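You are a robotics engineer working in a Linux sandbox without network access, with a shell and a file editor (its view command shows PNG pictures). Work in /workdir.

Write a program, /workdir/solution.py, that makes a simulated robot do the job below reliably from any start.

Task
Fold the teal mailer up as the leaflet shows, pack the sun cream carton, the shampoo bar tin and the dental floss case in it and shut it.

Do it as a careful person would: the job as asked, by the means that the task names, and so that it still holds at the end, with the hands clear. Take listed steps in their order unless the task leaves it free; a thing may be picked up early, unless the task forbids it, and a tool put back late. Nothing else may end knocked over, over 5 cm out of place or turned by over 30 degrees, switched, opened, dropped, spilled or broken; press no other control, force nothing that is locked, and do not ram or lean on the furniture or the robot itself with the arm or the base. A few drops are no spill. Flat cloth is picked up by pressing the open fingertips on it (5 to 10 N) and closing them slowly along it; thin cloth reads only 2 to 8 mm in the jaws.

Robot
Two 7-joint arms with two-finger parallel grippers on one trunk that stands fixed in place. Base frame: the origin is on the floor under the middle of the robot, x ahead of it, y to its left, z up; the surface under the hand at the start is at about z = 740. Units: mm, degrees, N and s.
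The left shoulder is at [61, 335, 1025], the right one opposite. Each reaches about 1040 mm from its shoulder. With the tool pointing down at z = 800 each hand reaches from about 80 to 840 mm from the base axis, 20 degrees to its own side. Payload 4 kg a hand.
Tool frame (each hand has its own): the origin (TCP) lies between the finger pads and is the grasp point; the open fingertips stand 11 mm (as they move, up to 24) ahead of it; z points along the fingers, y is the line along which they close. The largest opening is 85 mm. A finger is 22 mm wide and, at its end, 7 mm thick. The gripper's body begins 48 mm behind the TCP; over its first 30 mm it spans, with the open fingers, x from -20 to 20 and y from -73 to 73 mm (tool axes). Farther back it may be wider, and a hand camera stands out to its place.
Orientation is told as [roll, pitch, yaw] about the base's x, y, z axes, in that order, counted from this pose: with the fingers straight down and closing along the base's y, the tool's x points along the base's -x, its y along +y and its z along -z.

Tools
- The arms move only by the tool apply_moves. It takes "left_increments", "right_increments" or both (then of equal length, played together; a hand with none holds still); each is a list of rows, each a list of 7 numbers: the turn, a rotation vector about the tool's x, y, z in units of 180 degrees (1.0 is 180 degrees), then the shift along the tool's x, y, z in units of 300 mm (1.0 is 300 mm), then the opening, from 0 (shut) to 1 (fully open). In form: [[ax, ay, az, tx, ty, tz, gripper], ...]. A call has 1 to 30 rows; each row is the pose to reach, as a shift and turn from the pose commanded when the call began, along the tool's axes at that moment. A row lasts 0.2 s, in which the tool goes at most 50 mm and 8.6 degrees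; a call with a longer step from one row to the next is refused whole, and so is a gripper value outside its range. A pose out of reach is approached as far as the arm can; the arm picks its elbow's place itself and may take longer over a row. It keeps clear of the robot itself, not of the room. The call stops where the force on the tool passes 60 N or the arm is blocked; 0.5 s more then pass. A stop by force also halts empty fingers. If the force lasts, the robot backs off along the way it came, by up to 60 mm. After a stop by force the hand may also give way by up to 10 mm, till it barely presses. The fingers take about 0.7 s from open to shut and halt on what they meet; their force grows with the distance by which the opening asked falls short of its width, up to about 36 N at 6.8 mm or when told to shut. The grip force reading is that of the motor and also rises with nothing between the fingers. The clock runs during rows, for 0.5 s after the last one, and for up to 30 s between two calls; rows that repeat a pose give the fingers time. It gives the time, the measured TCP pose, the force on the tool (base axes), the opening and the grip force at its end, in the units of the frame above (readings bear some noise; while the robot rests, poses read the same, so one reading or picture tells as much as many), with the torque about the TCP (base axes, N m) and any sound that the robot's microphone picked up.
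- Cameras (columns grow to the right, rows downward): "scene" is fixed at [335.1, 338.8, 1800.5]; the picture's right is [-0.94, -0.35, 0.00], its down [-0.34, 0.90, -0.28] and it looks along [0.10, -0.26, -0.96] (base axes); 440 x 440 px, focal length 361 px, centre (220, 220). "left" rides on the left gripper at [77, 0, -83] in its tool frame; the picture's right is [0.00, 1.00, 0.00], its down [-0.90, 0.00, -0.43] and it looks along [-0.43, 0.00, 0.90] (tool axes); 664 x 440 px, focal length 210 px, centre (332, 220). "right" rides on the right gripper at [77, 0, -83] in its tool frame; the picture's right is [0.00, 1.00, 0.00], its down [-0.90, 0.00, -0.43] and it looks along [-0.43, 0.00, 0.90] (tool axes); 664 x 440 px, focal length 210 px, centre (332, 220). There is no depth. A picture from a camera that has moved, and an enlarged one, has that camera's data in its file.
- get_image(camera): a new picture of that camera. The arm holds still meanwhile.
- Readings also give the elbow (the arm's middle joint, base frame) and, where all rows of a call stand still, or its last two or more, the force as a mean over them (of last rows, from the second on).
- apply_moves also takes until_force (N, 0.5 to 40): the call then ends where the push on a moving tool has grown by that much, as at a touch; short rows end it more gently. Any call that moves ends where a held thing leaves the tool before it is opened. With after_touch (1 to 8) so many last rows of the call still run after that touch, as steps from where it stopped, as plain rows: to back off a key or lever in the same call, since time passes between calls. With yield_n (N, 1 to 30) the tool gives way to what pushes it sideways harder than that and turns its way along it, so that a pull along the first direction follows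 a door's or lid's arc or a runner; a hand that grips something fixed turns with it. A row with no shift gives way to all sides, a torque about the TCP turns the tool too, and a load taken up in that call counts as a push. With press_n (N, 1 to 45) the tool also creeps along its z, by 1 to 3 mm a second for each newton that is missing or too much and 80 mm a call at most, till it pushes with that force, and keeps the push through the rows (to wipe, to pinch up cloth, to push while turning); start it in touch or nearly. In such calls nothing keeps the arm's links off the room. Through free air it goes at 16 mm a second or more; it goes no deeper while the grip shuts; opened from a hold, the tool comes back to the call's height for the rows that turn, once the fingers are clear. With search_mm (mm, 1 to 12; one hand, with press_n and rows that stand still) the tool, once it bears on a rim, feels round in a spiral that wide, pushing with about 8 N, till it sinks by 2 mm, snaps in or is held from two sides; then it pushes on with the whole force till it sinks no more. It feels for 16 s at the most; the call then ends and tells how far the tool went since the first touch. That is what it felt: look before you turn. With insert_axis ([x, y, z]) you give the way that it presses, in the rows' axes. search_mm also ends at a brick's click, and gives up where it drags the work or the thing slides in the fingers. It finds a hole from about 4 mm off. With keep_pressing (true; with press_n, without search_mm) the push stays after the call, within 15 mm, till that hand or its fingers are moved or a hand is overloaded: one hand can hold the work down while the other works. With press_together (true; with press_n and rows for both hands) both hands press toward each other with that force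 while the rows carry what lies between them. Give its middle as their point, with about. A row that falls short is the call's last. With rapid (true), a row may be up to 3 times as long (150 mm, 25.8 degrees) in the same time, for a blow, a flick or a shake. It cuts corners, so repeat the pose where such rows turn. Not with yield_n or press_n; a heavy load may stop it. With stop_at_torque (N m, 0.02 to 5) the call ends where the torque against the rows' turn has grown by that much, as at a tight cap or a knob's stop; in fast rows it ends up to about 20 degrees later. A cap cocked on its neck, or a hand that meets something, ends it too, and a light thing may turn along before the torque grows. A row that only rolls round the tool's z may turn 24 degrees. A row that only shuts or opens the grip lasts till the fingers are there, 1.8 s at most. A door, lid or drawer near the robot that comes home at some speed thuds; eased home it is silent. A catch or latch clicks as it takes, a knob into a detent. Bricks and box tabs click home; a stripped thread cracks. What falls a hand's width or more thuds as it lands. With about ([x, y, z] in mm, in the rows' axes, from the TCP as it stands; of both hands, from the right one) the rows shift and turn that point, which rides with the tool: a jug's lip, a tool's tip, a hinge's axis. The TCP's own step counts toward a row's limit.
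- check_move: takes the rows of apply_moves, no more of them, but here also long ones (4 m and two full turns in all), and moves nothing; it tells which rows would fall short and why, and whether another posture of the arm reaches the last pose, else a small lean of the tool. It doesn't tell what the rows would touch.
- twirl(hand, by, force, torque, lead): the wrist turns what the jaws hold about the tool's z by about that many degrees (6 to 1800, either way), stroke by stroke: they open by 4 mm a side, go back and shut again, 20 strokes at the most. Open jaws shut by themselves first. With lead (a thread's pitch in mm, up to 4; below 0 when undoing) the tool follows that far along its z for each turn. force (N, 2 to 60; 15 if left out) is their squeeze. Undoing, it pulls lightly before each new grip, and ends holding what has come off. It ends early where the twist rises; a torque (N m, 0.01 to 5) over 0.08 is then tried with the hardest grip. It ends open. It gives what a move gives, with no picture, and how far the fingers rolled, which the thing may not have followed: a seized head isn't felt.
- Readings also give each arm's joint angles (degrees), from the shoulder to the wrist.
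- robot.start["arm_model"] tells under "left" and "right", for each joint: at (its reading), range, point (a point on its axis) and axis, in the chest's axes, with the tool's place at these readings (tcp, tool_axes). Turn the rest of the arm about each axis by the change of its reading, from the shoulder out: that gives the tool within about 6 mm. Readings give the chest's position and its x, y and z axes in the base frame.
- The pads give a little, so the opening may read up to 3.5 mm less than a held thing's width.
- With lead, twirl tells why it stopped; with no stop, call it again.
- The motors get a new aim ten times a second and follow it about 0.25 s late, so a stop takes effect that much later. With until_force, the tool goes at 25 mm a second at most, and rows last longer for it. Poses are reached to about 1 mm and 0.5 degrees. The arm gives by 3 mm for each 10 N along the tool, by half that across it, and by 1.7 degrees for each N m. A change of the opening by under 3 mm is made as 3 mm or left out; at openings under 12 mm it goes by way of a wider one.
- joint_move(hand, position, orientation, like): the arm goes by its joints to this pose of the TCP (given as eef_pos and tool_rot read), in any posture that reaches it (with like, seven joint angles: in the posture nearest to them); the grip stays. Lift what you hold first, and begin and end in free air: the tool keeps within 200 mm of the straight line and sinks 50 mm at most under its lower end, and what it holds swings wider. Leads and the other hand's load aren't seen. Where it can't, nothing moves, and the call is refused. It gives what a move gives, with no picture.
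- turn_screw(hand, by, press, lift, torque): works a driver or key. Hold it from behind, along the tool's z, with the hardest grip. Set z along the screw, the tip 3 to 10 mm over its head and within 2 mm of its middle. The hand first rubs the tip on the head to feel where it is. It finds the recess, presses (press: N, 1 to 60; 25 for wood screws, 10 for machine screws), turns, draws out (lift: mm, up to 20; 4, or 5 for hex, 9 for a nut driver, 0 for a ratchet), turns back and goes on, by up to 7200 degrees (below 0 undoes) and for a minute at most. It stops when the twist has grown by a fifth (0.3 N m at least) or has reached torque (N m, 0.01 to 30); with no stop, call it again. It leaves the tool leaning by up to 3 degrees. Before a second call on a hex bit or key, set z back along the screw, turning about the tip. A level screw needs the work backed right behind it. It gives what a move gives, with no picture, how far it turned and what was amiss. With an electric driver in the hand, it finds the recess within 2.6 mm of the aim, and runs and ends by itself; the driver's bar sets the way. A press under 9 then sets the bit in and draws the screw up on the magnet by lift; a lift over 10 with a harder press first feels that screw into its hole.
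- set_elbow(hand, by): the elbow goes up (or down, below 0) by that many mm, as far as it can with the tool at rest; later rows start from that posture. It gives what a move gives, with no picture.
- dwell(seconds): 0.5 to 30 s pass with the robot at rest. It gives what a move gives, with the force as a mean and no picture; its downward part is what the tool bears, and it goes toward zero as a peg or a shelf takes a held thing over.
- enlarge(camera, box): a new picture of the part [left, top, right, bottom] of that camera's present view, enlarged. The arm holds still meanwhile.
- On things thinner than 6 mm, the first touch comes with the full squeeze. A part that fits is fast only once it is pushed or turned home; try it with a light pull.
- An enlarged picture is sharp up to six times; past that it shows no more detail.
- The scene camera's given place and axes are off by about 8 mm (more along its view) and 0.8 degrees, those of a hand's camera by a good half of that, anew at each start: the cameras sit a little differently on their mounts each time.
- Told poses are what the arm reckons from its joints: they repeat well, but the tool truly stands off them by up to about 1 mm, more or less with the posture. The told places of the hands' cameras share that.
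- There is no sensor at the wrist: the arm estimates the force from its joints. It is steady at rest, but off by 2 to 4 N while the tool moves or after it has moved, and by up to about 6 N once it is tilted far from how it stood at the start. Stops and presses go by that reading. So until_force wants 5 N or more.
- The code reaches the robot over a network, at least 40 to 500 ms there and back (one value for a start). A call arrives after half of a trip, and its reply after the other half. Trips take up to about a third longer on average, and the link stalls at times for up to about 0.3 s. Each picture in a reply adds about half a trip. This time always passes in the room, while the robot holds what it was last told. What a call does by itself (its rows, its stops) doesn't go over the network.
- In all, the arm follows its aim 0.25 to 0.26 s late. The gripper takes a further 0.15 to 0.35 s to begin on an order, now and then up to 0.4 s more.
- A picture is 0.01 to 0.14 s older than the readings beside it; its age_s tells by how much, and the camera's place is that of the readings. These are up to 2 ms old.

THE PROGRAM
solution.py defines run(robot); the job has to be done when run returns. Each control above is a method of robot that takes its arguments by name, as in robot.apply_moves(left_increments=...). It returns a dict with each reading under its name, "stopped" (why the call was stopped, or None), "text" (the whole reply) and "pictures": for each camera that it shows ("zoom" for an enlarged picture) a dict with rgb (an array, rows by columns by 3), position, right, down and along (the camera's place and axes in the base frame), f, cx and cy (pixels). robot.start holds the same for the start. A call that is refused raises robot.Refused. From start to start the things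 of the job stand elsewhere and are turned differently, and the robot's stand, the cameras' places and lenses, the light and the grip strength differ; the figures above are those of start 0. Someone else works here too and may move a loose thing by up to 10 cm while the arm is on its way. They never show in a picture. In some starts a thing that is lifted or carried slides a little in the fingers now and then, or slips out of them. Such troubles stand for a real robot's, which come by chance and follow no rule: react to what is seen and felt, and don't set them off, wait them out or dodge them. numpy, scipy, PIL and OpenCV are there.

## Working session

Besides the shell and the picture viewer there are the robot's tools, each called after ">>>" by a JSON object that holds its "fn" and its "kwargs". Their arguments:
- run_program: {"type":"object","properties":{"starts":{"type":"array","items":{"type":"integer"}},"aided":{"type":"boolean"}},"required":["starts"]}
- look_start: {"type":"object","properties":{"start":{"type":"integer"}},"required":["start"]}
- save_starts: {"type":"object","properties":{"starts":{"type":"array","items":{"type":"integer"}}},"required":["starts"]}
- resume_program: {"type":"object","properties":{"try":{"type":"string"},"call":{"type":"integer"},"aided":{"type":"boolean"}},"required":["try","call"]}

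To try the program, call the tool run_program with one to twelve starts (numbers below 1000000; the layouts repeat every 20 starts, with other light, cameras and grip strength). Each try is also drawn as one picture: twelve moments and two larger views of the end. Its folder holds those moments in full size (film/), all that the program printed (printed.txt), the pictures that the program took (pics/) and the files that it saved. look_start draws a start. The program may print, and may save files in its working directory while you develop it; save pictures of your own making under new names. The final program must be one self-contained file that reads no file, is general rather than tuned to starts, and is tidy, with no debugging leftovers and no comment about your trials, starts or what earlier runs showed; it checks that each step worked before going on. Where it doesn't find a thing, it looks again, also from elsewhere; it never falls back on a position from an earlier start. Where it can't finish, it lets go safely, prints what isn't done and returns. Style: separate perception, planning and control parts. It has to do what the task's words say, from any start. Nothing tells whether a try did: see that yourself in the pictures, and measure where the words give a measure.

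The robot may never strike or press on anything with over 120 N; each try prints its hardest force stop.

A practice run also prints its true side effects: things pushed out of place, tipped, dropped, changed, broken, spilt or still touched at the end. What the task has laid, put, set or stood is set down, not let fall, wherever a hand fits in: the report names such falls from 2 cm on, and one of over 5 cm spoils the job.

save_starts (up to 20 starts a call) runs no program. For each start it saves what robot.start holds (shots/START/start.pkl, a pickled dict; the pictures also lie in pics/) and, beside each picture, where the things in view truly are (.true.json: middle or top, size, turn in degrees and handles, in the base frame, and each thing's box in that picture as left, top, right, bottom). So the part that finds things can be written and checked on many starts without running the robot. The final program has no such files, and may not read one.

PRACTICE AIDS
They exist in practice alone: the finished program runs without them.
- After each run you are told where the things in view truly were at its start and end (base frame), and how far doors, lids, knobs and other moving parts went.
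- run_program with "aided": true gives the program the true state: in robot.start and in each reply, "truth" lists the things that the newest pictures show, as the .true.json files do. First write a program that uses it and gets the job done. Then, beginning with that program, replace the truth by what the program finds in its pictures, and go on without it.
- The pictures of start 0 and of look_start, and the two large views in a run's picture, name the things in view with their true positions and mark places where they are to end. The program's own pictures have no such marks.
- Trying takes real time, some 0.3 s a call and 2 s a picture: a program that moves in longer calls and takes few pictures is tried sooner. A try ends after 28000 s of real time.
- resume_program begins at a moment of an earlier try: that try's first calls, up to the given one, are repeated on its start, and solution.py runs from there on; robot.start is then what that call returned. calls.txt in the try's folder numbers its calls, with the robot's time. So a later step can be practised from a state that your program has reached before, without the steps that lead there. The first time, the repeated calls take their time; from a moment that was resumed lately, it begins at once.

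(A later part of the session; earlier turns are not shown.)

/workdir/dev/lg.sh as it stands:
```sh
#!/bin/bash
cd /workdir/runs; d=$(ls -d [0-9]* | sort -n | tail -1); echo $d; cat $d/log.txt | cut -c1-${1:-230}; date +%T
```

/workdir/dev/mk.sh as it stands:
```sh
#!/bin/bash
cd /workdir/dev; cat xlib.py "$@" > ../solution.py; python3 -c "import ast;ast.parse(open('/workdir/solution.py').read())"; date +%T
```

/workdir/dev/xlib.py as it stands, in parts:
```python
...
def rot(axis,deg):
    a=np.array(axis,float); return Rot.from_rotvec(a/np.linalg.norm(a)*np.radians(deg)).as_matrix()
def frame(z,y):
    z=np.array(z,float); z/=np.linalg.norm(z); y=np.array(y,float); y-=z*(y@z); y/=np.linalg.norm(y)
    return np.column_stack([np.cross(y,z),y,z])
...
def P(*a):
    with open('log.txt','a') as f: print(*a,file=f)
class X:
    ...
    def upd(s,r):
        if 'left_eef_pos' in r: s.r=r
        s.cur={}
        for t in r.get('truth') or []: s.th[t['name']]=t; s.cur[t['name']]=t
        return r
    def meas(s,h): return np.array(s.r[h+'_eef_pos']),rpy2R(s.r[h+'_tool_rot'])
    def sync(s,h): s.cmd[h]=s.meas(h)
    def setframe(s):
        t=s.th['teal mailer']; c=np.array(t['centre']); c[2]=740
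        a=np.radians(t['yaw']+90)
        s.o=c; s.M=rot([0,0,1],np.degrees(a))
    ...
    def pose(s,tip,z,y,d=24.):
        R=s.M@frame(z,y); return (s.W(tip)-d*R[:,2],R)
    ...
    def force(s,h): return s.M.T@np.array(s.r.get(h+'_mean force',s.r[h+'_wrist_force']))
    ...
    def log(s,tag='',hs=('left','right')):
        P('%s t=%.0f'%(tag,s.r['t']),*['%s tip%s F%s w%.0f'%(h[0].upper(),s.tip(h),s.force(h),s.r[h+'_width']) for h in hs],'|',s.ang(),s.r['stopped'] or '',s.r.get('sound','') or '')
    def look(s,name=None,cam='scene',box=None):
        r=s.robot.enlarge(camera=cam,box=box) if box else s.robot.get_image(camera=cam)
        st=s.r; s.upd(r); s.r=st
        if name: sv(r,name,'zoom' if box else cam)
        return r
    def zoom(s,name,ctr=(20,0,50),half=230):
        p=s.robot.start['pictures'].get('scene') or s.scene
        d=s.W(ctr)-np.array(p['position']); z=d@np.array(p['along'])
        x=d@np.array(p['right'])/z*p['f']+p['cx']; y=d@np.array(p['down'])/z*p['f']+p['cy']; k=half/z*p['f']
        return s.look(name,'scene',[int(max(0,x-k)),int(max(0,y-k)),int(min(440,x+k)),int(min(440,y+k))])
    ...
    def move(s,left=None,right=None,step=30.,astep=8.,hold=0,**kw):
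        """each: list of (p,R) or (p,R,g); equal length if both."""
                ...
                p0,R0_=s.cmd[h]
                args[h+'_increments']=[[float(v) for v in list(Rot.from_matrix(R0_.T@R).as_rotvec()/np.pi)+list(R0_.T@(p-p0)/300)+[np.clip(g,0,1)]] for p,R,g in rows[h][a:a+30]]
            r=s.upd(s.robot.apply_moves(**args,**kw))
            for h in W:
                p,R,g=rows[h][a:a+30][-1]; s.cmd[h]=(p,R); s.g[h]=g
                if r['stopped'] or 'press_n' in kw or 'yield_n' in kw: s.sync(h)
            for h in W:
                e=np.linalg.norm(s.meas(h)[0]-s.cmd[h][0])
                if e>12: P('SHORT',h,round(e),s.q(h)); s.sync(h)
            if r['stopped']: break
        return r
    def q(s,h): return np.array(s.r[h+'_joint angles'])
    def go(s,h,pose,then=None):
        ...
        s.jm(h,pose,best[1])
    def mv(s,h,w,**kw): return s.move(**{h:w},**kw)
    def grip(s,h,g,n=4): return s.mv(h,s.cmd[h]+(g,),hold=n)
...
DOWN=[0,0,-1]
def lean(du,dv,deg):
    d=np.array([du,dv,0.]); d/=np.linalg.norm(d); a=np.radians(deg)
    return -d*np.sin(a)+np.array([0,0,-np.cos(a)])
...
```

>>> {"fn": "run_program", "kwargs": {"starts": [1], "aided": true}}

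```text
start 1: the program ran to its end; ended at 83 s after 38 calls; force stops 0; side effects: post box is still touched; picture: runs/012_start1/film.png
truly, at the start (base frame, mm): teal mailer middle [427.0, 112.0, 741.0], turned -105.0 degrees; sun cream carton middle [396.0, -327.0, 756.0], turned -70.0 degrees; teal mailer inside top [431.0, 111.0, 743.0], turned -105.0 degrees; shampoo bar tin middle [469.0, -292.0, 755.0], turned -81.0 degrees; dental floss case middle [556.0, -286.0, 754.0], turned -67.0 degrees; teal mailer back wall middle [527.0, 86.0, 741.0], turned to -0.0 degrees (shut 90.0, open 0.0); teal mailer right outer wall middle [390.0, -28.0, 741.0], turned to 0.0 degrees (shut 90.0, open 0.0); teal mailer front wall middle [328.0, 139.0, 741.0], turned to 0.0 degrees (shut 90.0, open 0.0); teal mailer right back ear middle [491.0, -45.0, 741.0], turned to 0.0 degrees (shut 90.0, open 0.0); teal mailer left outer wall middle [464.0, 252.0, 741.0], turned to 0.0 degrees (shut 90.0, open 0.0); teal mailer right wall top middle [379.0, -67.0, 741.0], turned to 0.0 degrees (shut 90.0, open 0.0); teal mailer left back ear middle [560.0, 216.0, 741.0], turned to 0.0 degrees (shut 90.0, open 0.0); toiletry board middle [477.0, -302.0, 745.0], turned -73.0 degrees; teal mailer lid middle [625.0, 59.0, 741.0], turned to 0.0 degrees (shut 90.0, open 0.0); teal mailer right front ear middle [294.0, 8.0, 741.0], turned to -0.0 degrees (shut 90.0, open 0.0); teal mailer left front ear middle [363.0, 269.0, 741.0], turned to -0.0 degrees (shut 90.0, open 0.0)
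truly, at the end (base frame, mm): teal mailer middle [436.0, 111.0, 741.0], turned -105.0 degrees; sun cream carton middle [396.0, -327.0, 756.0], turned -70.0 degrees; teal mailer inside top [440.0, 109.0, 743.0], turned -105.0 degrees; shampoo bar tin middle [469.0, -292.0, 755.0], turned -81.0 degrees; dental floss case middle [556.0, -286.0, 754.0], turned -67.0 degrees; teal mailer front wall middle [337.0, 138.0, 742.0], turned to 0.1 degrees (shut 90.0, open 0.0); teal mailer left outer wall middle [474.0, 250.0, 741.0], turned to 0.0 degrees (shut 90.0, open 0.0); teal mailer left front ear middle [374.0, 268.0, 742.0], turned to 0.0 degrees (shut 90.0, open 0.0); teal mailer back wall middle [535.0, 83.0, 741.0], turned to -0.0 degrees (shut 90.0, open 0.0); teal mailer left wall top middle [485.0, 289.0, 741.0], turned to 0.0 degrees (shut 90.0, open 0.0); teal mailer left back ear middle [570.0, 214.0, 742.0], turned to 0.0 degrees (shut 90.0, open 0.0); teal mailer right outer wall middle [397.0, -29.0, 742.0], turned to 0.0 degrees (shut 90.0, open 0.0); teal mailer right front ear middle [302.0, 8.0, 742.0], turned to -0.0 degrees (shut 90.0, open 0.0); teal mailer left inner wall middle [496.0, 327.0, 742.0], turned to -0.0 degrees (shut 90.0, open 0.0); teal mailer right back ear middle [498.0, -47.0, 742.0], turned to 0.1 degrees (shut 90.0, open 0.0); teal mailer right wall top middle [386.0, -68.0, 742.0], turned to -0.0 degrees (shut 90.0, open 0.0)
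truly, parts that move: teal mailer back wall turns from 90 (shut) to 0 (open) degrees: -0 at the start, -0 to -0 on the way, -0 at the end; teal mailer right outer wall turns from 90 (shut) to 0 (open) degrees: 0 at the start, 0 to 0.1 on the way, 0 at the end; teal mailer front wall turns from 90 (shut) to 0 (open) degrees: 0 at the start, 0 to 0.1 on the way, 0.1 at the end; teal mailer right back ear turns from 90 (shut) to 0 (open) degrees: 0 at the start, 0 to 0.1 on the way, 0.1 at the end; teal mailer left outer wall turns from 90 (shut) to 0 (open) degrees: 0 at the start, 0 to 0 on the way, 0 at the end; teal mailer right wall top turns from 90 (shut) to 0 (open) degrees: 0 at the start, 0 to 0 on the way, -0 at the end; teal mailer left back ear turns from 90 (shut) to 0 (open) degrees: 0 at the start, 0 to 0 on the way, 0 at the end; teal mailer lid turns from 90 (shut) to 0 (open) degrees: 0 at the start, 0 to 0 on the way, -0 at the end
```

```bash
/workdir/dev/lg.sh
```

```text
012_start1
34.4
touch t=17 L tip[-132.4   40.5   40.9] F[-0.2 -0.4  0.3] w34 R tip[-20.   40.1   8. ] F[ 0.6 -1.1  2.7] w0 |  | box [0. 0. 1.] yaw -105 tilt 0 stopped in row 2 (right hand): the force on the tool changed by as much as was asked; t
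SHORT right 13 [ 25.4  68.4 -32.8  58.9   1.7  66.  121. ]
press t=18 L tip[-132.7   40.3   41. ] F[-0.2 -0.4  0.2] w34 R tip[-19.9  40.2   7.3] F[-1.6 -8.9 23.4] w0 |  | box [0. 0. 1.] yaw -105 tilt 0  
touch [-149.1   40.2    1. ] t=22 L tip[-131.8   40.2    1.7] F[-0.7 -0.3  1.4] w34 R tip[-20.1  40.    7.9] F[ 0.3 -1.4  3.5] w0 |  | box [0. 0. 1.] yaw -105 tilt 0 stopped in row 1 (left hand): the force on the tool changed by a
down [-145.2   39.7    1. ] t=24 L tip[-127.9   39.7    1.7] F[-0.6 -0.5  0.1] w34 R tip[-20.1  40.    7.9] F[ 0.2 -1.5  3.6] w0 |  | box [0. 0. 1.] yaw -105 tilt 0  
in -141 [-141.4   39.8    1.2] t=25 L tip[-124.1   39.8    1.9] F[-0.6 -1.1  1.1] w34 R tip[-20.1  40.    7.9] F[ 0.2 -1.5  3.5] w0 |  | box [0. 0. 1.] yaw -105 tilt 0  
in -140 [-140.6   40.5    1.1] t=26 L tip[-123.4   40.5    1.8] F[-1.6 -0.8  0.7] w34 R tip[-20.1  40.    7.9] F[ 0.2 -1.4  3.5] w0 |  | box [0. 0. 1.] yaw -105 tilt 0  
in -139 [-139.4   40.     1.3] t=28 L tip[-122.1   39.9    2. ] F[-0.8 -0.3  0.5] w34 R tip[-20.1  40.    7.9] F[ 0.2 -1.3  3.5] w0 |  | box [0. 0. 1.] yaw -105 tilt 0  
in -138 [-139.4   40.     1.3] t=29 L tip[-122.1   40.     2. ] F[-0.4 -0.3  0.5] w34 R tip[-20.   40.    7.9] F[ 0.2 -1.2  3.5] w0 |  | box [0. 0. 1.] yaw -105 tilt 0  
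in -137 [-138.3   40.     1.5] t=30 L tip[-121.    40.     2.2] F[-2.   0.7  0.3] w35 R tip[-19.9  40.2   7.9] F[ 0.4 -1.1  3.5] w0 |  | box [0. 0. 1.] yaw -105 tilt 0  
in -136 [-137.2   39.4    1.3] t=32 L tip[-119.9   39.3    2. ] F[-1.6  0.5 -0.2] w35 R tip[-19.8  40.2   7.9] F[ 0.9 -0.7  3.4] w0 |  | box [1.9 0.5 1. ] yaw -105 tilt 0  
in -135 [-135.9   39.6    1.6] t=33 L tip[-118.6   39.6    2.3] F[-2.2 -0.2  0.2] w35 R tip[-19.9  40.2   7.9] F[ 1.  -0.6  3.5] w0 |  | box [ 3.2 -0.2  1. ] yaw -105 tilt 0  
in -134 [-135.2   39.8    1.1] t=34 L tip[-118.    39.8    1.8] F[-3.  -0.8  1.4] w35 R tip[-19.7  40.4   7.9] F[ 1.1 -0.5  3.5] w0 |  | box [ 3.2 -0.2  1. ] yaw -105 tilt 0  
in -133 [-134.2   39.6    1.6] t=36 L tip[-117.    39.6    2.3] F[-3.1  0.4  1.3] w35 R tip[-19.9  40.2   7.9] F[ 1.1 -0.6  3.5] w0 |  | box [4.1 0.1 1. ] yaw -105 tilt 0  
in -132 [-133.3   39.5    1.4] t=37 L tip[-116.    39.4    2.1] F[-2.9 -0.5  0.9] w35 R tip[-19.9  40.2   7.9] F[ 0.9 -0.7  3.5] w0 |  | box [5.1 0.3 1. ] yaw -105 tilt 0  
in -131 [-131.7   39.8    1.5] t=38 L tip[-114.4   39.8    2.2] F[-3.  -0.2  3.1] w35 R tip[-19.9  40.3   7.9] F[ 1.  -0.5  3.4] w0 |  | box [6.1 0.6 1. ] yaw -105 tilt 0  
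arc 1 [-131.1   40.5    3.4] t=40 L tip[-113.8   40.4    4.1] F[-0.7  1.   2.2] w34 R tip[-19.9  40.3   7.9] F[ 0.9 -0.5  3.4] w0 |  | box [6.1 0.6 1. ] yaw -105 tilt 0  
arc 2 [-131.3   40.3    3.5] t=42 L tip[-114.    40.3    4.2] F[-0.3  0.7  1. ] w34 R tip[-19.9  40.3   7.9] F[ 0.9 -0.4  3.4] w0 |  | box [6.1 0.6 1. ] yaw -105 tilt 0  
arc 3 [-131.6   40.1    4.4] t=43 L tip[-114.4   40.1    5.1] F[-0.7  0.1  0.1] w34 R tip[-19.9  40.3   7.9] F[ 0.8 -0.4  3.4] w0 |  | box [6.1 0.6 1. ] yaw -105 tilt 0  
arc 5 [-131.3   40.1    6.2] t=44 L tip[-114.1   40.     6.9] F[ 0.2 -0.1 -0.6] w34 R tip[-19.9  40.3   7.9] F[ 0.8 -0.5  3.5] w0 |  | box [6.1 0.6 1. ] yaw -105 tilt 0  
arc 10 [-130.4   39.8   11.7] t=46 L tip[-113.1   39.8   12.4] F[-0.5  0.5 -0.2] w34 R tip[-19.9  40.3   7.9] F[ 0.7 -0.5  3.5] w0 |  | box [6.1 0.6 1. ] yaw -105 tilt 0  
arc 20 [-127.8   40.1   22.9] t=47 L tip[-110.5   40.    23.6] F[-0.6 -0.2  0.1] w34 R tip[-19.9  40.3   7.9] F[ 0.8 -0.5  3.4] w0 |  | box [6.1 0.6 1. ] yaw -105 tilt 0  
arc 30 [-122.4   40.4   33.2] t=48 L tip[-105.1   40.4   33.9] F[-0.7 -0.6  0.6] w34 R tip[-19.9  40.3   7.9] F[ 0.7 -0.5  3.4] w0 |  | box [6.1 0.6 1. ] yaw -105 tilt 0  
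arc 45 [-113.3   39.7   46.5] t=50 L tip[-96.   39.7  47.2] F[-2.1  0.3  0.3] w34 R tip[-19.7  40.2   8. ] F[ 1.3 -0.4  3.4] w0 |  | box [6.1 0.6 1. ] yaw -105 tilt 0  
arc 60 [-103.1   40.3   55.1] t=51 L tip[-85.8  40.2  55.8] F[-9.1 -0.7 -3.5] w34 R tip[-14.6  39.7  11.2] F[ 8.5 -1.1  3.9] w0 |  | box [6.1 0.6 1. ] yaw -105 tilt 0  
push -100 t=53 L tip[-86.3  40.1  54.2] F[-8.  -0.4 -2.9] w34 |  | box [6.1 0.6 1. ] yaw -105 tilt 0  
  rel t=54 L tip[-108.5   40.1   55.6] F[-0.5  1.1 -0. ] w34 |  | box [5.1 0.3 1. ] yaw -105 tilt 0  
push -85 t=56 L tip[-73.4  38.6  55.6] F[-15.6  -1.3   2.1] w34 |  | box [10.4 -0.3  1. ] yaw -105 tilt 0  
  rel t=58 L tip[-108.2   39.8   55.4] F[-0.1  0.1  0.3] w34 |  | box [7.  0.8 1. ] yaw -105 tilt 0  
push -70 t=60 L tip[-62.9  37.4  55.6] F[-24.6  -2.8   2.9] w34 |  | box [10.4 -0.3  1. ] yaw -106 tilt 0  
  rel t=62 L tip[-108.3   40.    55.2] F[-0.8  0.2  0.1] w34 |  | box [9.  1.4 1. ] yaw -105 tilt 0  
 t=62 L tip[-108.3   40.    55.2] F[-0.8  0.2  0.1] w34 R tip[-20.5  39.9   8.1] F[ 1.  -1.7  1.4] w0 |  | box [9.  1.4 1. ] yaw -105 tilt 0  
20s t=83 L tip[-108.3   40.    55.2] F[-0.8  0.   0. ] w34 R tip[-20.1  40.1   8.2] F[ 1.  -1.5  1.1] w0 |  | box [9.  1.4 1. ] yaw -105 tilt 0  
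05:13:30
```

```bash
cd /workdir/dev; python3 - <<'EOF'
s=open('xlib.py').read()
s=s.replace("if e>12: P('SHORT',h,round(e),s.q(h)); s.sync(h)","if e>5+.7*np.linalg.norm(s.force(h)): P('SHORT',h,round(e),s.q(h)); s.sync(h)")
s=s.replace("s.r['stopped'] or ''","(s.r['stopped'] or '')[:0 if 'as much as' in (s.r['stopped'] or '') else 200]")
s=s.replace("    def mv(s,","""    def press(s,h,n,axis=(0,0,-1),rows=6):
        R=s.cmd[h][1]; g=s.g[h]
        s.upd(s.robot.apply_moves(**{h+'_increments':[[0,0,0,0,0,0,g]]*rows},press_n=n,keep_pressing=True,insert_axis=[float(v) for v in R.T@s.M@np.array(axis,float)])); s.sync(h)
    def mv(s,""")
s+='''
def tipz(w): return 24-56.9+np.sqrt(57.15**2-(w/2-5.2)**2)
'''
open('xlib.py','w').write(s)
EOF
cat > e3.py <<'EOF'
def run(robot):
    x=X(robot); x.setframe()
    x.move(right=x.cmd['right']+(0.3,),left=x.cmd['left']+(0,),hold=3)
    zl=lean(-1,0,5); hw=x.r['right_width']/2; tz=tipz(2*hw); Y=[1,0,0]; Y=[-1,0,0]; sg=-Y[0]
    def lp(u,w,zl=zl,v=-40):
        R=frame(zl,Y); return x.pose(np.array([u,v,w])-sg*hw*R[:,1],zl,Y,tz)
    def lt(): 
        p,R=x.meas('right'); return x.L(p+tz*R[:,2]+sg*hw*R[:,1])
    x.go('right',lp(-150,40))
    zz=lean(1,.3,40)
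    x.go('left',x.pose([-10,-40,20],zz,[0,1,0]))
    x.mv('left',x.pose([-10,-40,10],zz,[0,1,0]))
    x.press('left',30); x.log('press'); P(x.r['text'][-300:])
    x.mv('right',lp(-148,8))
    x.mv('right',lp(-148,-5),until_force=5); x.log('touch %s'%lt()); w0=lt()[2]-.3
    x.mv('right',lp(-130,w0),until_force=8); x.log('in %s'%lt()); d=lt()[0]+3
    x.mv('right',lp(d,w0),hold=2); x.log('in %s'%lt())
    x.look('a','right')
    L=-d-66.5
    for a in (3,6,10,20,30,45,60):
        x.mv('right',lp(-66.5-L*np.cos(np.radians(a)),w0+L*np.sin(np.radians(a))),hold=2); x.log('arc %d %s'%(a,lt()))
    x.look('b','left')
    x.mv('right',lp(-125,55),hold=5); x.log('  rel')
    x.zoom('c'); x.log()
    x.upd(robot.dwell(seconds=20)); x.log('20s')
EOF
./mk.sh e3.py
```

```text
05:13:51
```

>>> {"fn": "run_program", "kwargs": {"starts": [1], "aided": true}}

```text
start 1: the program ran to its end; ended at 51 s after 21 calls; force stops 0; side effects: post box is still touched; picture: runs/013_start1/film.png
truly, at the start (base frame, mm): teal mailer middle [427.0, 112.0, 741.0], turned -105.0 degrees; sun cream carton middle [396.0, -327.0, 756.0], turned -70.0 degrees; teal mailer inside top [431.0, 111.0, 743.0], turned -105.0 degrees; shampoo bar tin middle [469.0, -292.0, 755.0], turned -81.0 degrees; dental floss case middle [556.0, -286.0, 754.0], turned -67.0 degrees; teal mailer back wall middle [527.0, 86.0, 741.0], turned to -0.0 degrees (shut 90.0, open 0.0); teal mailer right outer wall middle [390.0, -28.0, 741.0], turned to 0.0 degrees (shut 90.0, open 0.0); teal mailer front wall middle [328.0, 139.0, 741.0], turned to 0.0 degrees (shut 90.0, open 0.0); teal mailer right back ear middle [491.0, -45.0, 741.0], turned to 0.0 degrees (shut 90.0, open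 0.0); teal mailer left outer wall middle [464.0, 252.0, 741.0], turned to 0.0 degrees (shut 90.0, open 0.0); teal mailer right wall top middle [379.0, -67.0, 741.0], turned to 0.0 degrees (shut 90.0, open 0.0); teal mailer left back ear middle [560.0, 216.0, 741.0], turned to 0.0 degrees (shut 90.0, open 0.0); toiletry board middle [477.0, -302.0, 745.0], turned -73.0 degrees; teal mailer lid middle [625.0, 59.0, 741.0], turned to 0.0 degrees (shut 90.0, open 0.0); teal mailer right front ear middle [294.0, 8.0, 741.0], turned to -0.0 degrees (shut 90.0, open 0.0); teal mailer left front ear middle [363.0, 269.0, 741.0], turned to -0.0 degrees (shut 90.0, open 0.0)
truly, at the end (base frame, mm): teal mailer middle [428.0, 112.0, 741.0], turned -105.0 degrees; teal mailer inside top [432.0, 111.0, 743.0], turned -105.0 degrees; teal mailer front wall middle [329.0, 138.0, 742.0], turned to 0.2 degrees (shut 90.0, open 0.0); teal mailer back wall middle [528.0, 85.0, 741.0], turned to 0.0 degrees (shut 90.0, open 0.0); teal mailer right outer wall middle [391.0, -29.0, 742.0], turned to 0.2 degrees (shut 90.0, open 0.0); teal mailer right front ear middle [295.0, 7.0, 742.0], turned to 0.0 degrees (shut 90.0, open 0.0); teal mailer right back ear middle [491.0, -45.0, 742.0], turned to 0.0 degrees (shut 90.0, open 0.0); teal mailer right wall top middle [380.0, -67.0, 742.0], turned to -0.0 degrees (shut 90.0, open 0.0); teal mailer left outer wall middle [465.0, 252.0, 742.0], turned to 0.0 degrees (shut 90.0, open 0.0); teal mailer right inner wall middle [370.0, -105.0, 742.0], turned to -0.0 degrees (shut 90.0, open 0.0); teal mailer left front ear middle [364.0, 268.0, 742.0], turned to 0.0 degrees (shut 90.0, open 0.0); teal mailer left back ear middle [561.0,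 216.0, 742.0], turned to 0.0 degrees (shut 90.0, open 0.0); teal mailer lid middle [625.0, 59.0, 742.0], turned to -0.0 degrees (shut 90.0, open 0.0); teal mailer right lid wing middle [594.0, -62.0, 741.0], turned to 0.0 degrees (shut 90.0, open 0.0); teal mailer left wall top middle [476.0, 290.0, 742.0], turned to -0.0 degrees (shut 90.0, open 0.0); teal mailer left lid wing middle [658.0, 179.0, 742.0], turned to -0.0 degrees (shut 90.0, open 0.0)
truly, parts that move: teal mailer back wall turns from 90 (shut) to 0 (open) degrees: -0 at the start, -0 to -0 on the way, 0 at the end; teal mailer right outer wall turns from 90 (shut) to 0 (open) degrees: 0 at the start, 0 to 0.3 on the way, 0.2 at the end; teal mailer front wall turns from 90 (shut) to 0 (open) degrees: 0 at the start, 0 to 4.1 on the way, 0.2 at the end; teal mailer right back ear turns from 90 (shut) to 0 (open) degrees: 0 at the start, 0 to 0 on the way, 0 at the end; teal mailer left outer wall turns from 90 (shut) to 0 (open) degrees: 0 at the start, 0 to 0 on the way, 0 at the end; teal mailer right wall top turns from 90 (shut) to 0 (open) degrees: 0 at the start, 0 to 0 on the way, -0 at the end; teal mailer left back ear turns from 90 (shut) to 0 (open) degrees: 0 at the start, 0 to 0 on the way, 0 at the end; teal mailer lid turns from 90 (shut) to 0 (open) degrees: 0 at the start, 0 to 0 on the way, -0 at the end
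```

```bash
/workdir/dev/lg.sh
```

```text
013_start1
press t=12 L tip[ -9.8 -40.4   9. ] F[-4.   1.8 24.7] w0 R tip[-137.8  -39.9   40.7] F[ 0.8 -0.  -0.2] w25 |  | box [0. 0. 1.] yaw -105 tilt 0  
5.3
right_finger_force: 0.0
right_joint angles: [30.2, 64.1, -70.4, 95.1, 68.2, 73.5, 137.6]
right_elbow: [390.1, -149.1, 1213.9]
left joints allow a turn about the tool's z of: [50.0, -260.0]
chest position: [-0.3, -0.1, 1024.8]
chest axes: [[1.0, 0.0, 0.0004], [0.0, 1.0, 0.0], [-0.0004, 0.0, 1.0]]
touch [-148.   -41.2    0.3] t=15 L tip[ -9.7 -40.4   8.9] F[-5.   2.6 30. ] w0 R tip[-135.3  -41.2    1.2] F[-0.1 -1.2  1.7] w25 |  | box [0. 0. 1.] yaw -105 tilt 0  
in [-138.5  -39.8    0.5] t=17 L tip[ -8.9 -40.5   8.9] F[-2.   0.9 29.3] w0 R tip[-125.8  -39.7    1.3] F[-1.4 -0.4 -0.3] w25 |  | box [1.  0.3 1. ] yaw -105 tilt 0  
in [-138.1  -39.8    0.1] t=18 L tip[ -8.8 -40.5   8.9] F[-2.1  1.  29.5] w0 R tip[-125.5  -39.8    1. ] F[-4.   0.   0.5] w26 |  | box [1.  0.3 1. ] yaw -105 tilt 0  
arc 3 [-137.7  -39.8    3.3] t=20 L tip[ -8.8 -40.5   8.9] F[-2.   0.9 29.5] w0 R tip[-125.1  -39.8    4.2] F[-3.6  0.3 -2.2] w26 | F=2 | box [1.  0.3 1. ] yaw -105 tilt 0  
arc 6 [-137.7  -40.2    5.9] t=21 L tip[ -8.8 -40.6   8.9] F[-2.   0.9 29.5] w0 R tip[-125.1  -40.2    6.8] F[-3.3  0.3 -3. ] w26 | F=4 | box [1.  0.3 1. ] yaw -105 tilt 0  
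arc 10 [-134.4  -39.7   11.5] t=22 L tip[ -8.8 -40.6   8.9] F[-2.1  0.9 29.6] w0 R tip[-121.8  -39.7   12.4] F[-0.2 -1.2 -1.5] w25 |  | box [1.  0.3 1. ] yaw -105 tilt 0  
arc 20 [-131.6  -39.9   23.3] t=24 L tip[ -8.8 -40.6   8.9] F[-2.1  0.9 29.6] w0 R tip[-118.9  -40.    24.2] F[0.9 0.1 0.5] w25 |  | box [1.  0.3 1. ] yaw -105 tilt 0  
arc 30 [-126.3  -39.9   34.5] t=25 L tip[ -8.8 -40.6   8.9] F[-2.   0.9 29.5] w0 R tip[-113.7  -39.9   35.4] F[ 0.8 -0.2  0.4] w25 |  | box [1.  0.3 1. ] yaw -105 tilt 0  
arc 45 [-115.7  -40.5   48.6] t=26 L tip[ -8.8 -40.6   8.9] F[-2.   0.9 29.5] w0 R tip[-103.   -40.6   49.5] F[ 0.2 -2.7 -0.6] w25 |  | box [1.  0.3 1. ] yaw -105 tilt 0  
arc 60 [-101.2  -40.4   59.6] t=28 L tip[ -8.8 -40.6   8.9] F[-2.   0.8 29.5] w0 R tip[-88.6 -40.4  60.5] F[ 0.5  0.7 -2.7] w25 |  | box [1.  0.3 1. ] yaw -105 tilt 0  
  rel t=30 L tip[ -8.8 -40.6   8.9] F[-2.1  1.  29.5] w0 R tip[-112.5  -40.1   56.1] F[ 0.4 -0.6 -1. ] w25 |  | box [1.  0.3 1. ] yaw -105 tilt 0  
 t=30 L tip[ -8.8 -40.6   8.9] F[-2.1  1.  29.5] w0 R tip[-112.5  -40.1   56.1] F[ 0.4 -0.6 -1. ] w25 |  | box [1.  0.3 1. ] yaw -105 tilt 0  
20s t=51 L tip[ -8.6 -40.8   8.9] F[-2.   0.9 29.5] w0 R tip[-112.5  -40.1   56.2] F[ 0.6 -0.6 -1. ] w25 |  | box [1.  0.3 1. ] yaw -105 tilt 0  
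05:14:48
```

```bash
cd /workdir/dev; python3 - <<'EOF'
s=open('e3.py').read()
s=s.replace("d=lt()[0]+3","d=lt()[0]+9").replace("x.press('left',30); x.log('press'); P(x.r['text'][-300:])","x.press('left',38); x.log('press')")
s=s.replace("L=-d-66.5","L=72.5; k=d+139").replace("lp(-66.5-L*np.cos(np.radians(a)),w0+L*np.sin(np.radians(a)))","lp(-66.5-(L-k)*np.cos(np.radians(a)),w0+L*np.sin(np.radians(a)))")
s=s.replace("(3,6,10,20,30,45,60)","(4,8,12,16,20,25,30,40,50)").replace("lp(-125,55)","lp(-150,55)")
open('e3.py','w').write(s)
EOF
./mk.sh e3.py
```

```text
05:14:58
```

>>> {"fn": "run_program", "kwargs": {"starts": [1], "aided": true}}

```text
start 1: the program ran to its end; ended at 54 s after 23 calls; force stops 0; side effects: post box is still touched; picture: runs/014_start1/film.png
truly, at the start (base frame, mm): teal mailer middle [427.0, 112.0, 741.0], turned -105.0 degrees; sun cream carton middle [396.0, -327.0, 756.0], turned -70.0 degrees; teal mailer inside top [431.0, 111.0, 743.0], turned -105.0 degrees; shampoo bar tin middle [469.0, -292.0, 755.0], turned -81.0 degrees; dental floss case middle [556.0, -286.0, 754.0], turned -67.0 degrees; teal mailer back wall middle [527.0, 86.0, 741.0], turned to -0.0 degrees (shut 90.0, open 0.0); teal mailer right outer wall middle [390.0, -28.0, 741.0], turned to 0.0 degrees (shut 90.0, open 0.0); teal mailer front wall middle [328.0, 139.0, 741.0], turned to 0.0 degrees (shut 90.0, open 0.0); teal mailer right back ear middle [491.0, -45.0, 741.0], turned to 0.0 degrees (shut 90.0, open 0.0); teal mailer left outer wall middle [464.0, 252.0, 741.0], turned to 0.0 degrees (shut 90.0, open 0.0); teal mailer right wall top middle [379.0, -67.0, 741.0], turned to 0.0 degrees (shut 90.0, open 0.0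); teal mailer left back ear middle [560.0, 216.0, 741.0], turned to 0.0 degrees (shut 90.0, open 0.0); toiletry board middle [477.0, -302.0, 745.0], turned -73.0 degrees; teal mailer lid middle [625.0, 59.0, 741.0], turned to 0.0 degrees (shut 90.0, open 0.0); teal mailer right front ear middle [294.0, 8.0, 741.0], turned to -0.0 degrees (shut 90.0, open 0.0); teal mailer left front ear middle [363.0, 269.0, 741.0], turned to -0.0 degrees (shut 90.0, open 0.0)
truly, at the end (base frame, mm): teal mailer middle [428.0, 111.0, 741.0], turned -105.0 degrees; teal mailer inside top [432.0, 110.0, 743.0], turned -105.0 degrees; teal mailer front wall middle [329.0, 138.0, 742.0], turned to 0.1 degrees (shut 90.0, open 0.0); teal mailer back wall middle [528.0, 85.0, 741.0], turned to 0.0 degrees (shut 90.0, open 0.0); teal mailer right outer wall middle [391.0, -29.0, 742.0], turned to 0.1 degrees (shut 90.0, open 0.0); teal mailer right front ear middle [295.0, 7.0, 742.0], turned to 0.0 degrees (shut 90.0, open 0.0); teal mailer right back ear middle [492.0, -45.0, 742.0], turned to 0.0 degrees (shut 90.0, open 0.0); teal mailer right wall top middle [381.0, -67.0, 742.0], turned to -0.0 degrees (shut 90.0, open 0.0); teal mailer left outer wall middle [466.0, 251.0, 742.0], turned to 0.1 degrees (shut 90.0, open 0.0); teal mailer right inner wall middle [371.0, -105.0, 742.0], turned to -0.0 degrees (shut 90.0, open 0.0); teal mailer left front ear middle [365.0, 268.0, 742.0], turned to 0.0 degrees (shut 90.0, open 0.0); teal mailer left back ear middle [561.0, 216.0, 742.0], turned to 0.0 degrees (shut 90.0, open 0.0); teal mailer lid middle [626.0, 59.0, 742.0], turned to -0.0 degrees (shut 90.0, open 0.0); teal mailer right lid wing middle [595.0, -62.0, 742.0], turned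 to 0.0 degrees (shut 90.0, open 0.0); teal mailer left wall top middle [476.0, 290.0, 742.0], turned to -0.0 degrees (shut 90.0, open 0.0); teal mailer left lid wing middle [659.0, 179.0, 742.0], turned to 0.0 degrees (shut 90.0, open 0.0)
truly, parts that move: teal mailer back wall turns from 90 (shut) to 0 (open) degrees: -0 at the start, -0 to -0 on the way, 0 at the end; teal mailer right outer wall turns from 90 (shut) to 0 (open) degrees: 0 at the start, 0 to 0.1 on the way, 0.1 at the end; teal mailer front wall turns from 90 (shut) to 0 (open) degrees: 0 at the start, 0 to 14.5 on the way, 0.1 at the end; teal mailer right back ear turns from 90 (shut) to 0 (open) degrees: 0 at the start, 0 to 0 on the way, 0 at the end; teal mailer left outer wall turns from 90 (shut) to 0 (open) degrees: 0 at the start, 0 to 0.1 on the way, 0.1 at the end; teal mailer right wall top turns from 90 (shut) to 0 (open) degrees: 0 at the start, 0 to 0 on the way, -0 at the end; teal mailer left back ear turns from 90 (shut) to 0 (open) degrees: 0 at the start, 0 to 0 on the way, 0 at the end; teal mailer lid turns from 90 (shut) to 0 (open) degrees: 0 at the start, 0 to 0 on the way, -0 at the end
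```

```bash
/workdir/dev/lg.sh
```

```text
014_start1
press t=12 L tip[ -9.7 -40.5   8.9] F[-5.6  2.7 30.1] w0 R tip[-138.2  -40.3   41.1] F[ 1.3 -0.5 -0.6] w25 |  | box [0. 0. 1.] yaw -105 tilt 0  
touch [-148.1  -39.9    0.4] t=15 L tip[ -9.7 -40.5   8.9] F[-7.1  3.7 38.3] w0 R tip[-135.5  -39.9    1.3] F[ 0.2 -0.8  2. ] w25 |  | box [0. 0. 1.] yaw -105 tilt 0  
in [-139.1  -40.     0.7] t=17 L tip[ -9.6 -40.4   8.9] F[-7.   3.7 38.3] w0 R tip[-126.4  -39.9    1.5] F[-2.3 -0.2 -0.1] w26 |  | box [0. 0. 1.] yaw -105 tilt 0  
in [-136.8  -39.7    0.4] t=18 L tip[ -8.7 -40.7   8.9] F[-3.9  2.9 37.3] w0 R tip[-124.2  -39.7    1.2] F[-11.5   0.1   1.1] w27 |  | box [1.  0.3 1. ] yaw -105 tilt 0  
arc 4 [-136.8  -40.     4.4] t=20 L tip[ -8.7 -40.7   8.8] F[-3.5  2.4 37.2] w0 R tip[-124.2  -40.     5.2] F[-9.1 -0.  -1.9] w27 | F=3 | box [1.  0.3 1. ] yaw -105 tilt 0  
arc 8 [-136.1  -40.     8.8] t=21 L tip[ -8.6 -40.8   8.9] F[-3.3  2.3 37.1] w0 R tip[-123.4  -40.     9.6] F[-8.8  0.1 -2.5] w27 | F=7 | box [1.  0.3 1. ] yaw -105 tilt 0  
arc 12 [-135.   -40.    14.4] t=22 L tip[ -8.5 -40.7   8.9] F[-3.4  2.3 37.2] w0 R tip[-122.4  -40.    15.2] F[-8.6 -0.5 -2.2] w27 | F=11 | box [ 1.2 -0.7  1. ] yaw -105 tilt 0  
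arc 16 [-133.7  -40.2   19.1] t=24 L tip[ -8.4 -40.8   8.9] F[-3.2  2.3 37.1] w0 R tip[-121.1  -40.2   19.9] F[-8.5  0.6 -1.5] w27 | F=14 | box [ 1.2 -0.7  1. ] yaw -105 tilt 0  
arc 20 [-126.   -40.1   24.4] t=25 L tip[ -8.3 -40.7   8.9] F[-3.3  2.3 37.3] w0 R tip[-113.4  -40.2   25.4] F[ 0.3 -0.1  0.4] w25 |  | box [ 1.2 -0.7  1. ] yaw -105 tilt 0  
arc 25 [-123.7  -40.1   30.4] t=26 L tip[ -8.3 -40.7   8.9] F[-3.3  2.2 37.2] w0 R tip[-111.1  -40.2   31.4] F[ 0.1 -2.3 -0.8] w25 |  | box [ 1.2 -0.7  1. ] yaw -105 tilt 0  
arc 30 [-121.5  -40.1   35.8] t=28 L tip[ -8.3 -40.8   8.9] F[-3.3  2.3 37.2] w0 R tip[-108.9  -40.2   36.8] F[ 0.6  0.3 -2.6] w25 |  | box [ 1.2 -0.7  1. ] yaw -105 tilt 0  
arc 40 [-115.2  -40.2   46.9] t=29 L tip[ -8.3 -40.8   8.9] F[-3.3  2.3 37.2] w0 R tip[-102.5  -40.3   47.9] F[-0.4  0.7 -1.2] w25 |  | box [ 1.2 -0.7  1. ] yaw -105 tilt 0  
arc 50 [-107.3  -40.5   55.4] t=30 L tip[ -8.3 -40.8   8.9] F[-3.3  2.3 37.2] w0 R tip[-94.7 -40.6  56.4] F[1.2 0.6 0.1] w25 |  | box [ 1.2 -0.7  1. ] yaw -105 tilt 0  
  rel t=33 L tip[ -8.3 -40.8   8.9] F[-3.2  2.3 37.2] w0 R tip[-136.9  -40.8   55.7] F[ 0.5 -1.7  0.1] w25 |  | box [ 1.2 -0.7  1. ] yaw -105 tilt 0  
 t=33 L tip[ -8.3 -40.8   8.9] F[-3.2  2.3 37.2] w0 R tip[-136.9  -40.8   55.7] F[ 0.5 -1.7  0.1] w25 |  | box [ 1.2 -0.7  1. ] yaw -105 tilt 0  
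20s t=54 L tip[ -8.1 -40.9   8.9] F[-3.1  2.2 37.2] w0 R tip[-136.9  -40.8   55.8] F[ 0.6 -1.7  0.1] w25 |  | box [ 1.2 -0.7  1. ] yaw -105 tilt 0  
05:15:52
```

```bash
cd /workdir/dev; cat > e3.py <<'EOF'
def run(robot):
    x=X(robot); x.setframe()
    x.move(right=x.cmd['right']+(0.3,),left=x.cmd['left']+(0,),hold=3)
    zl=lean(-1,0,5); hw=x.r['right_width']/2; tz=tipz(2*hw); Y=[-1,0,0]; sg=-Y[0]
    def lp(u,w,zl=zl,v=-40,roll=0):
        R=rot([1,0,0],roll)@frame(zl,Y); return x.pose(np.array([u,v,w])-sg*hw*R[:,1],R[:,2],R[:,1],tz)
    def lt(): 
        p,R=x.meas('right'); return x.L(p+tz*R[:,2]+sg*hw*R[:,1])
    x.go('right',lp(-150,40))
    zz=lean(1,.3,45)
    x.go('left',x.pose([15,-40,20],zz,[0,1,0]))
    x.mv('left',x.pose([15,-40,10],zz,[0,1,0]))
    x.press('left',38); x.log('press')
    x.mv('right',lp(-148,8))
    x.mv('right',lp(-148,-5),until_force=5); x.log('touch %s'%lt()); w0=lt()[2]-.3
    x.mv('right',lp(-130,w0),until_force=8); x.log('in %s'%lt()); d=lt()[0]+12
    x.mv('right',lp(d,w0),hold=2); x.log('in %s'%lt())
    L=72.5; k=d+139
    arc=lambda a,**kw:lp(-66.5-(L-k)*np.cos(np.radians(a)),w0+L*np.sin(np.radians(a)),**kw)
    x.mv('right',[arc(a,roll=-a*.5) for a in (5,10,15,20,25,30)],hold=1); x.log('arc %s'%lt())
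    x.look('a','left')
    x.mv('right',[arc(a,roll=-15) for a in (35,40,45)],hold=1); x.log('arc %s'%lt())
    x.look('b','left')
    x.mv('right',lp(-150,55),hold=5); x.log('  rel')
    x.zoom('c'); x.log()
    x.upd(robot.dwell(seconds=20)); x.log('20s')
EOF
./mk.sh e3.py
```

```text
05:16:29
```

>>> {"fn": "run_program", "kwargs": {"starts": [1], "aided": true}}

```text
start 1: the program ran to its end; ended at 46 s after 16 calls; force stops 0; side effects: post box is still touched; picture: runs/015_start1/film.png
truly, at the start (base frame, mm): teal mailer middle [427.0, 112.0, 741.0], turned -105.0 degrees; sun cream carton middle [396.0, -327.0, 756.0], turned -70.0 degrees; teal mailer inside top [431.0, 111.0, 743.0], turned -105.0 degrees; shampoo bar tin middle [469.0, -292.0, 755.0], turned -81.0 degrees; dental floss case middle [556.0, -286.0, 754.0], turned -67.0 degrees; teal mailer back wall middle [527.0, 86.0, 741.0], turned to -0.0 degrees (shut 90.0, open 0.0); teal mailer right outer wall middle [390.0, -28.0, 741.0], turned to 0.0 degrees (shut 90.0, open 0.0); teal mailer front wall middle [328.0, 139.0, 741.0], turned to 0.0 degrees (shut 90.0, open 0.0); teal mailer right back ear middle [491.0, -45.0, 741.0], turned to 0.0 degrees (shut 90.0, open 0.0); teal mailer left outer wall middle [464.0, 252.0, 741.0], turned to 0.0 degrees (shut 90.0, open 0.0); teal mailer right wall top middle [379.0, -67.0, 741.0], turned to 0.0 degrees (shut 90.0, open 0.0); teal mailer left back ear middle [560.0, 216.0, 741.0], turned to 0.0 degrees (shut 90.0, open 0.0); toiletry board middle [477.0, -302.0, 745.0], turned -73.0 degrees; teal mailer lid middle [625.0, 59.0, 741.0], turned to 0.0 degrees (shut 90.0, open 0.0); teal mailer right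 front ear middle [294.0, 8.0, 741.0], turned to -0.0 degrees (shut 90.0, open 0.0); teal mailer left front ear middle [363.0, 269.0, 741.0], turned to -0.0 degrees (shut 90.0, open 0.0)
truly, at the end (base frame, mm): teal mailer middle [429.0, 111.0, 741.0], turned -105.0 degrees; teal mailer inside top [433.0, 110.0, 743.0], turned -105.0 degrees; teal mailer back wall middle [529.0, 85.0, 742.0], turned to 0.1 degrees (shut 90.0, open 0.0); teal mailer front wall middle [330.0, 137.0, 741.0], turned to 0.0 degrees (shut 90.0, open 0.0); teal mailer right outer wall middle [393.0, -29.0, 742.0], turned to 0.3 degrees (shut 90.0, open 0.0); teal mailer right back ear middle [493.0, -46.0, 742.0], turned to 0.0 degrees (shut 90.0, open 0.0); teal mailer right front ear middle [297.0, 6.0, 742.0], turned to 0.0 degrees (shut 90.0, open 0.0); teal mailer right wall top middle [382.0, -68.0, 742.0], turned to -0.0 degrees (shut 90.0, open 0.0); teal mailer lid middle [627.0, 59.0, 742.0], turned to -0.1 degrees (shut 90.0, open 0.0); teal mailer left outer wall middle [466.0, 251.0, 742.0], turned to 0.0 degrees (shut 90.0, open 0.0); teal mailer left back ear middle [562.0, 216.0, 742.0], turned to 0.1 degrees (shut 90.0, open 0.0); teal mailer right inner wall middle [372.0, -106.0, 742.0], turned to -0.0 degrees (shut 90.0, open 0.0); teal mailer left front ear middle [365.0, 267.0, 742.0], turned to 0.0 degrees (shut 90.0, open 0.0); teal mailer left wall top middle [476.0, 290.0, 742.0], turned to -0.0 degrees (shut 90.0, open 0.0); teal mailer left lid wing middle [659.0, 179.0, 742.0], turned to 0.0 degrees (shut 90.0, open 0.0); teal mailer left inner wall middle [486.0, 328.0, 742.0], turned to -0.0 degrees (shut 90.0, open 0.0)
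truly, parts that move: teal mailer back wall turns from 90 (shut) to 0 (open) degrees: -0 at the start, -0 to 0.1 on the way, 0.1 at the end; teal mailer right outer wall turns from 90 (shut) to 0 (open) degrees: 0 at the start, 0 to 0.4 on the way, 0.3 at the end; teal mailer front wall turns from 90 (shut) to 0 (open) degrees: 0 at the start, 0 to 0 on the way, 0 at the end; teal mailer right back ear turns from 90 (shut) to 0 (open) degrees: 0 at the start, 0 to 0 on the way, 0 at the end; teal mailer left outer wall turns from 90 (shut) to 0 (open) degrees: 0 at the start, 0 to 0 on the way, 0 at the end; teal mailer right wall top turns from 90 (shut) to 0 (open) degrees: 0 at the start, 0 to 0 on the way, -0 at the end; teal mailer left back ear turns from 90 (shut) to 0 (open) degrees: 0 at the start, 0 to 0.1 on the way, 0.1 at the end; teal mailer lid turns from 90 (shut) to 0 (open) degrees: 0 at the start, -0.1 to 0 on the way, -0.1 at the end
```

```bash
/workdir/dev/lg.sh
```

```text
015_start1
press t=13 L tip[ 15.4 -40.    9.8] F[-6.1  3.6 30.7] w0 R tip[-137.9  -40.1   40.9] F[ 0.8 -0.9  0.4] w25 |  | box [0. 0. 1.] yaw -105 tilt 0  
touch [-148.8  -39.5    0.3] t=15 L tip[ 15.4 -39.9   9.8] F[-7.4  4.1 38.7] w0 R tip[-136.2  -39.5    1.2] F[1.4 0.7 1.4] w25 |  | box [0. 0. 1.] yaw -105 tilt 0  
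in [-138.8  -39.6    0.7] t=17 L tip[ 15.4 -40.    9.8] F[-7.4  4.2 38.6] w0 R tip[-126.2  -39.6    1.5] F[-0.7  0.1 -0.7] w26 |  | box [0. 0. 1.] yaw -105 tilt 0  
in [-135.1  -40.3    0.7] t=18 L tip[ 17.8 -40.2   9.6] F[-3.2  1.6 38.8] w0 R tip[-122.5  -40.2    1.5] F[-11.2  -0.5   1. ] w27 |  | box [ 2.2 -0.4  1. ] yaw -105 tilt 0  
arc [-118.8  -40.8   35.6] t=20 L tip[ 17.9 -40.3   9.6] F[-2.6  1.  39.1] w0 R tip[-106.1  -40.5   36.6] F[-1.5 -0.9  1. ] w25 |  | box [ 2.2 -0.4  1. ] yaw -105 tilt 0  
arc [-109.1  -40.6   51.2] t=22 L tip[ 17.9 -40.3   9.6] F[-2.5  1.  39. ] w0 R tip[-96.5 -40.3  52.2] F[-1.  -1.3 -1. ] w25 |  | box [ 2.2 -0.4  1. ] yaw -105 tilt 0  
  rel t=25 L tip[ 17.9 -40.3   9.6] F[-2.7  1.1 39. ] w0 R tip[-137.2  -40.6   55.5] F[ 1.3 -1.4  0.8] w25 |  | box [ 2.2 -0.4  1. ] yaw -105 tilt 0  
 t=25 L tip[ 17.9 -40.3   9.6] F[-2.7  1.1 39. ] w0 R tip[-137.2  -40.6   55.5] F[ 1.3 -1.4  0.8] w25 |  | box [ 2.2 -0.4  1. ] yaw -105 tilt 0  
20s t=46 L tip[ 18.  -40.4   9.6] F[-2.6  1.1 39. ] w0 R tip[-137.2  -40.7   55.5] F[ 1.4 -1.7  1. ] w25 |  | box [ 2.2 -0.4  1. ] yaw -105 tilt 0  
05:17:26
```

```bash
cd /workdir/dev; cat > e4.py <<'EOF'
def run(robot):
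    x=X(robot); x.setframe()
    x.move(right=x.cmd['right']+(0,),left=x.cmd['left']+(0,),hold=3)
    zz=lean(1,.5,50)
    x.go('left',x.pose([40,-20,30],zz,[0,1,0]))
    x.mv('left',x.pose([10,-20,12],zz,[0,1,0]))
    x.press('left',30); x.log('press')
    zl=lean(-1,0,12); Y=[0,1,0]
    def lp(u,w,zl=zl,v=-60):
        R=frame(zl,Y); return x.pose(np.array([u,v,w])+11*R[:,0],zl,Y)
    x.go('right',lp(-160,40))
    x.mv('right',lp(-150,-22)); x.log('down')
    x.mv('right',lp(-135,-22),hold=2); x.log('in')
    x.zoom('a',(-70,0,0),200)
    for u,w in [(-133,-10),(-128,0),(-122,10),(-115,20),(-105,28),(-92,35)]:
        x.mv('right',lp(u,w),hold=2); x.log('arc')
    x.zoom('b',(-70,0,0),200)
    x.mv('right',lp(-150,35),hold=3); x.log('rel',['right'])
    for u in (-80,-66,-55,-45):
        x.mv('right',[lp(-135,5),lp(-110,22),lp(u,40,DOWN)],hold=2); x.log('push')
        x.mv('right',lp(-145,35),hold=3); x.log('rel',['right'])
    x.zoom('c',(-70,0,0),200); x.log()
    x.upd(robot.dwell(seconds=20)); x.log('20s')
EOF
./mk.sh e4.py
```

```text
05:18:07
```

>>> {"fn": "run_program", "kwargs": {"starts": [0], "aided": true}}

```text
start 0: the program ran to its end; ended at 67 s after 26 calls; force stops 0; side effects: post box is still touched; picture: runs/016_start0/film.png
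truly, at the start (base frame, mm): teal mailer middle [355.0, 145.0, 741.0], turned -99.0 degrees; sun cream carton middle [333.0, -232.0, 756.0], turned -76.0 degrees; teal mailer inside top [359.0, 145.0, 743.0], turned -99.0 degrees; shampoo bar tin middle [410.0, -205.0, 755.0], turned -87.0 degrees; dental floss case middle [497.0, -209.0, 754.0], turned -73.0 degrees; toiletry board middle [417.0, -216.0, 745.0], turned -79.0 degrees; teal mailer back wall middle [457.0, 130.0, 741.0], turned to -0.0 degrees (shut 90.0, open 0.0); teal mailer lid middle [557.0, 114.0, 741.0], turned to 0.0 degrees (shut 90.0, open 0.0); teal mailer right back ear middle [435.0, -4.0, 741.0], turned to 0.0 degrees (shut 90.0, open 0.0); teal mailer left back ear middle [476.0, 263.0, 741.0], turned to 0.0 degrees (shut 90.0, open 0.0); teal mailer right lid wing middle [538.0, -9.0, 741.0], turned to 0.0 degrees (shut 90.0, open 0.0); teal mailer right outer wall middle [332.0, 2.0, 741.0], turned to 0.0 degrees (shut 90.0, open 0.0); teal mailer left lid wing middle [576.0, 237.0, 741.0], turned to 0.0 degrees (shut 90.0, open 0.0); teal mailer left outer wall middle [377.0, 289.0, 741.0], turned to 0.0 degrees (shut 90.0, open 0.0); teal mailer right inner wall middle [320.0, -76.0, 741.0], turned to 0.0 degrees (shut 90.0, open 0.0); teal mailer front wall middle [253.0, 161.0, 741.0], turned to 0.0 degrees (shut 90.0, open 0.0)
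truly, at the end (base frame, mm): teal mailer middle [358.0, 145.0, 741.0], turned -98.0 degrees; sun cream carton middle [333.0, -232.0, 756.0], turned -76.0 degrees; teal mailer inside top [362.0, 144.0, 743.0], turned -98.0 degrees; shampoo bar tin middle [410.0, -205.0, 755.0], turned -87.0 degrees; dental floss case middle [497.0, -209.0, 754.0], turned -73.0 degrees; teal mailer back wall middle [460.0, 130.0, 742.0], turned to 0.2 degrees (shut 90.0, open 0.0); teal mailer front wall middle [272.0, 157.0, 772.0], turned to 56.8 degrees (shut 90.0, open 0.0); teal mailer right front ear middle [253.0, 23.0, 771.0], turned to 0.0 degrees (shut 90.0, open 0.0); teal mailer right outer wall middle [337.0, 1.0, 742.0], turned to 0.3 degrees (shut 90.0, open 0.0); teal mailer right back ear middle [439.0, -4.0, 742.0], turned to 0.3 degrees (shut 90.0, open 0.0); teal mailer left outer wall middle [379.0, 288.0, 742.0], turned to 0.2 degrees (shut 90.0, open 0.0); teal mailer left back ear middle [478.0, 263.0, 742.0], turned to -0.0 degrees (shut 90.0, open 0.0); teal mailer right wall top middle [331.0, -38.0, 742.0], turned to -0.1 degrees (shut 90.0, open 0.0); teal mailer lid middle [560.0, 115.0, 742.0], turned to -0.2 degrees (shut 90.0, open 0.0); teal mailer left front ear middle [292.0, 291.0, 771.0], turned to -0.0 degrees (shut 90.0, open 0.0); teal mailer left wall top middle [384.0, 327.0, 742.0], turned to -0.0 degrees (shut 90.0, open 0.0)
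truly, parts that move: teal mailer back wall turns from 90 (shut) to 0 (open) degrees: -0 at the start, -0 to 0.2 on the way, 0.2 at the end; teal mailer lid turns from 90 (shut) to 0 (open) degrees: 0 at the start, -0.3 to 0 on the way, -0.2 at the end; teal mailer right back ear turns from 90 (shut) to 0 (open) degrees: 0 at the start, 0 to 0.3 on the way, 0.3 at the end; teal mailer left back ear turns from 90 (shut) to 0 (open) degrees: 0 at the start, 0 to 0 on the way, -0 at the end; teal mailer right lid wing turns from 90 (shut) to 0 (open) degrees: 0 at the start, 0 to 0 on the way, 0 at the end; teal mailer right outer wall turns from 90 (shut) to 0 (open) degrees: 0 at the start, 0 to 0.3 on the way, 0.3 at the end; teal mailer left lid wing turns from 90 (shut) to 0 (open) degrees: 0 at the start, 0 to 0 on the way, 0 at the end; teal mailer left outer wall turns from 90 (shut) to 0 (open) degrees: 0 at the start, 0 to 0.2 on the way, 0.2 at the end
```

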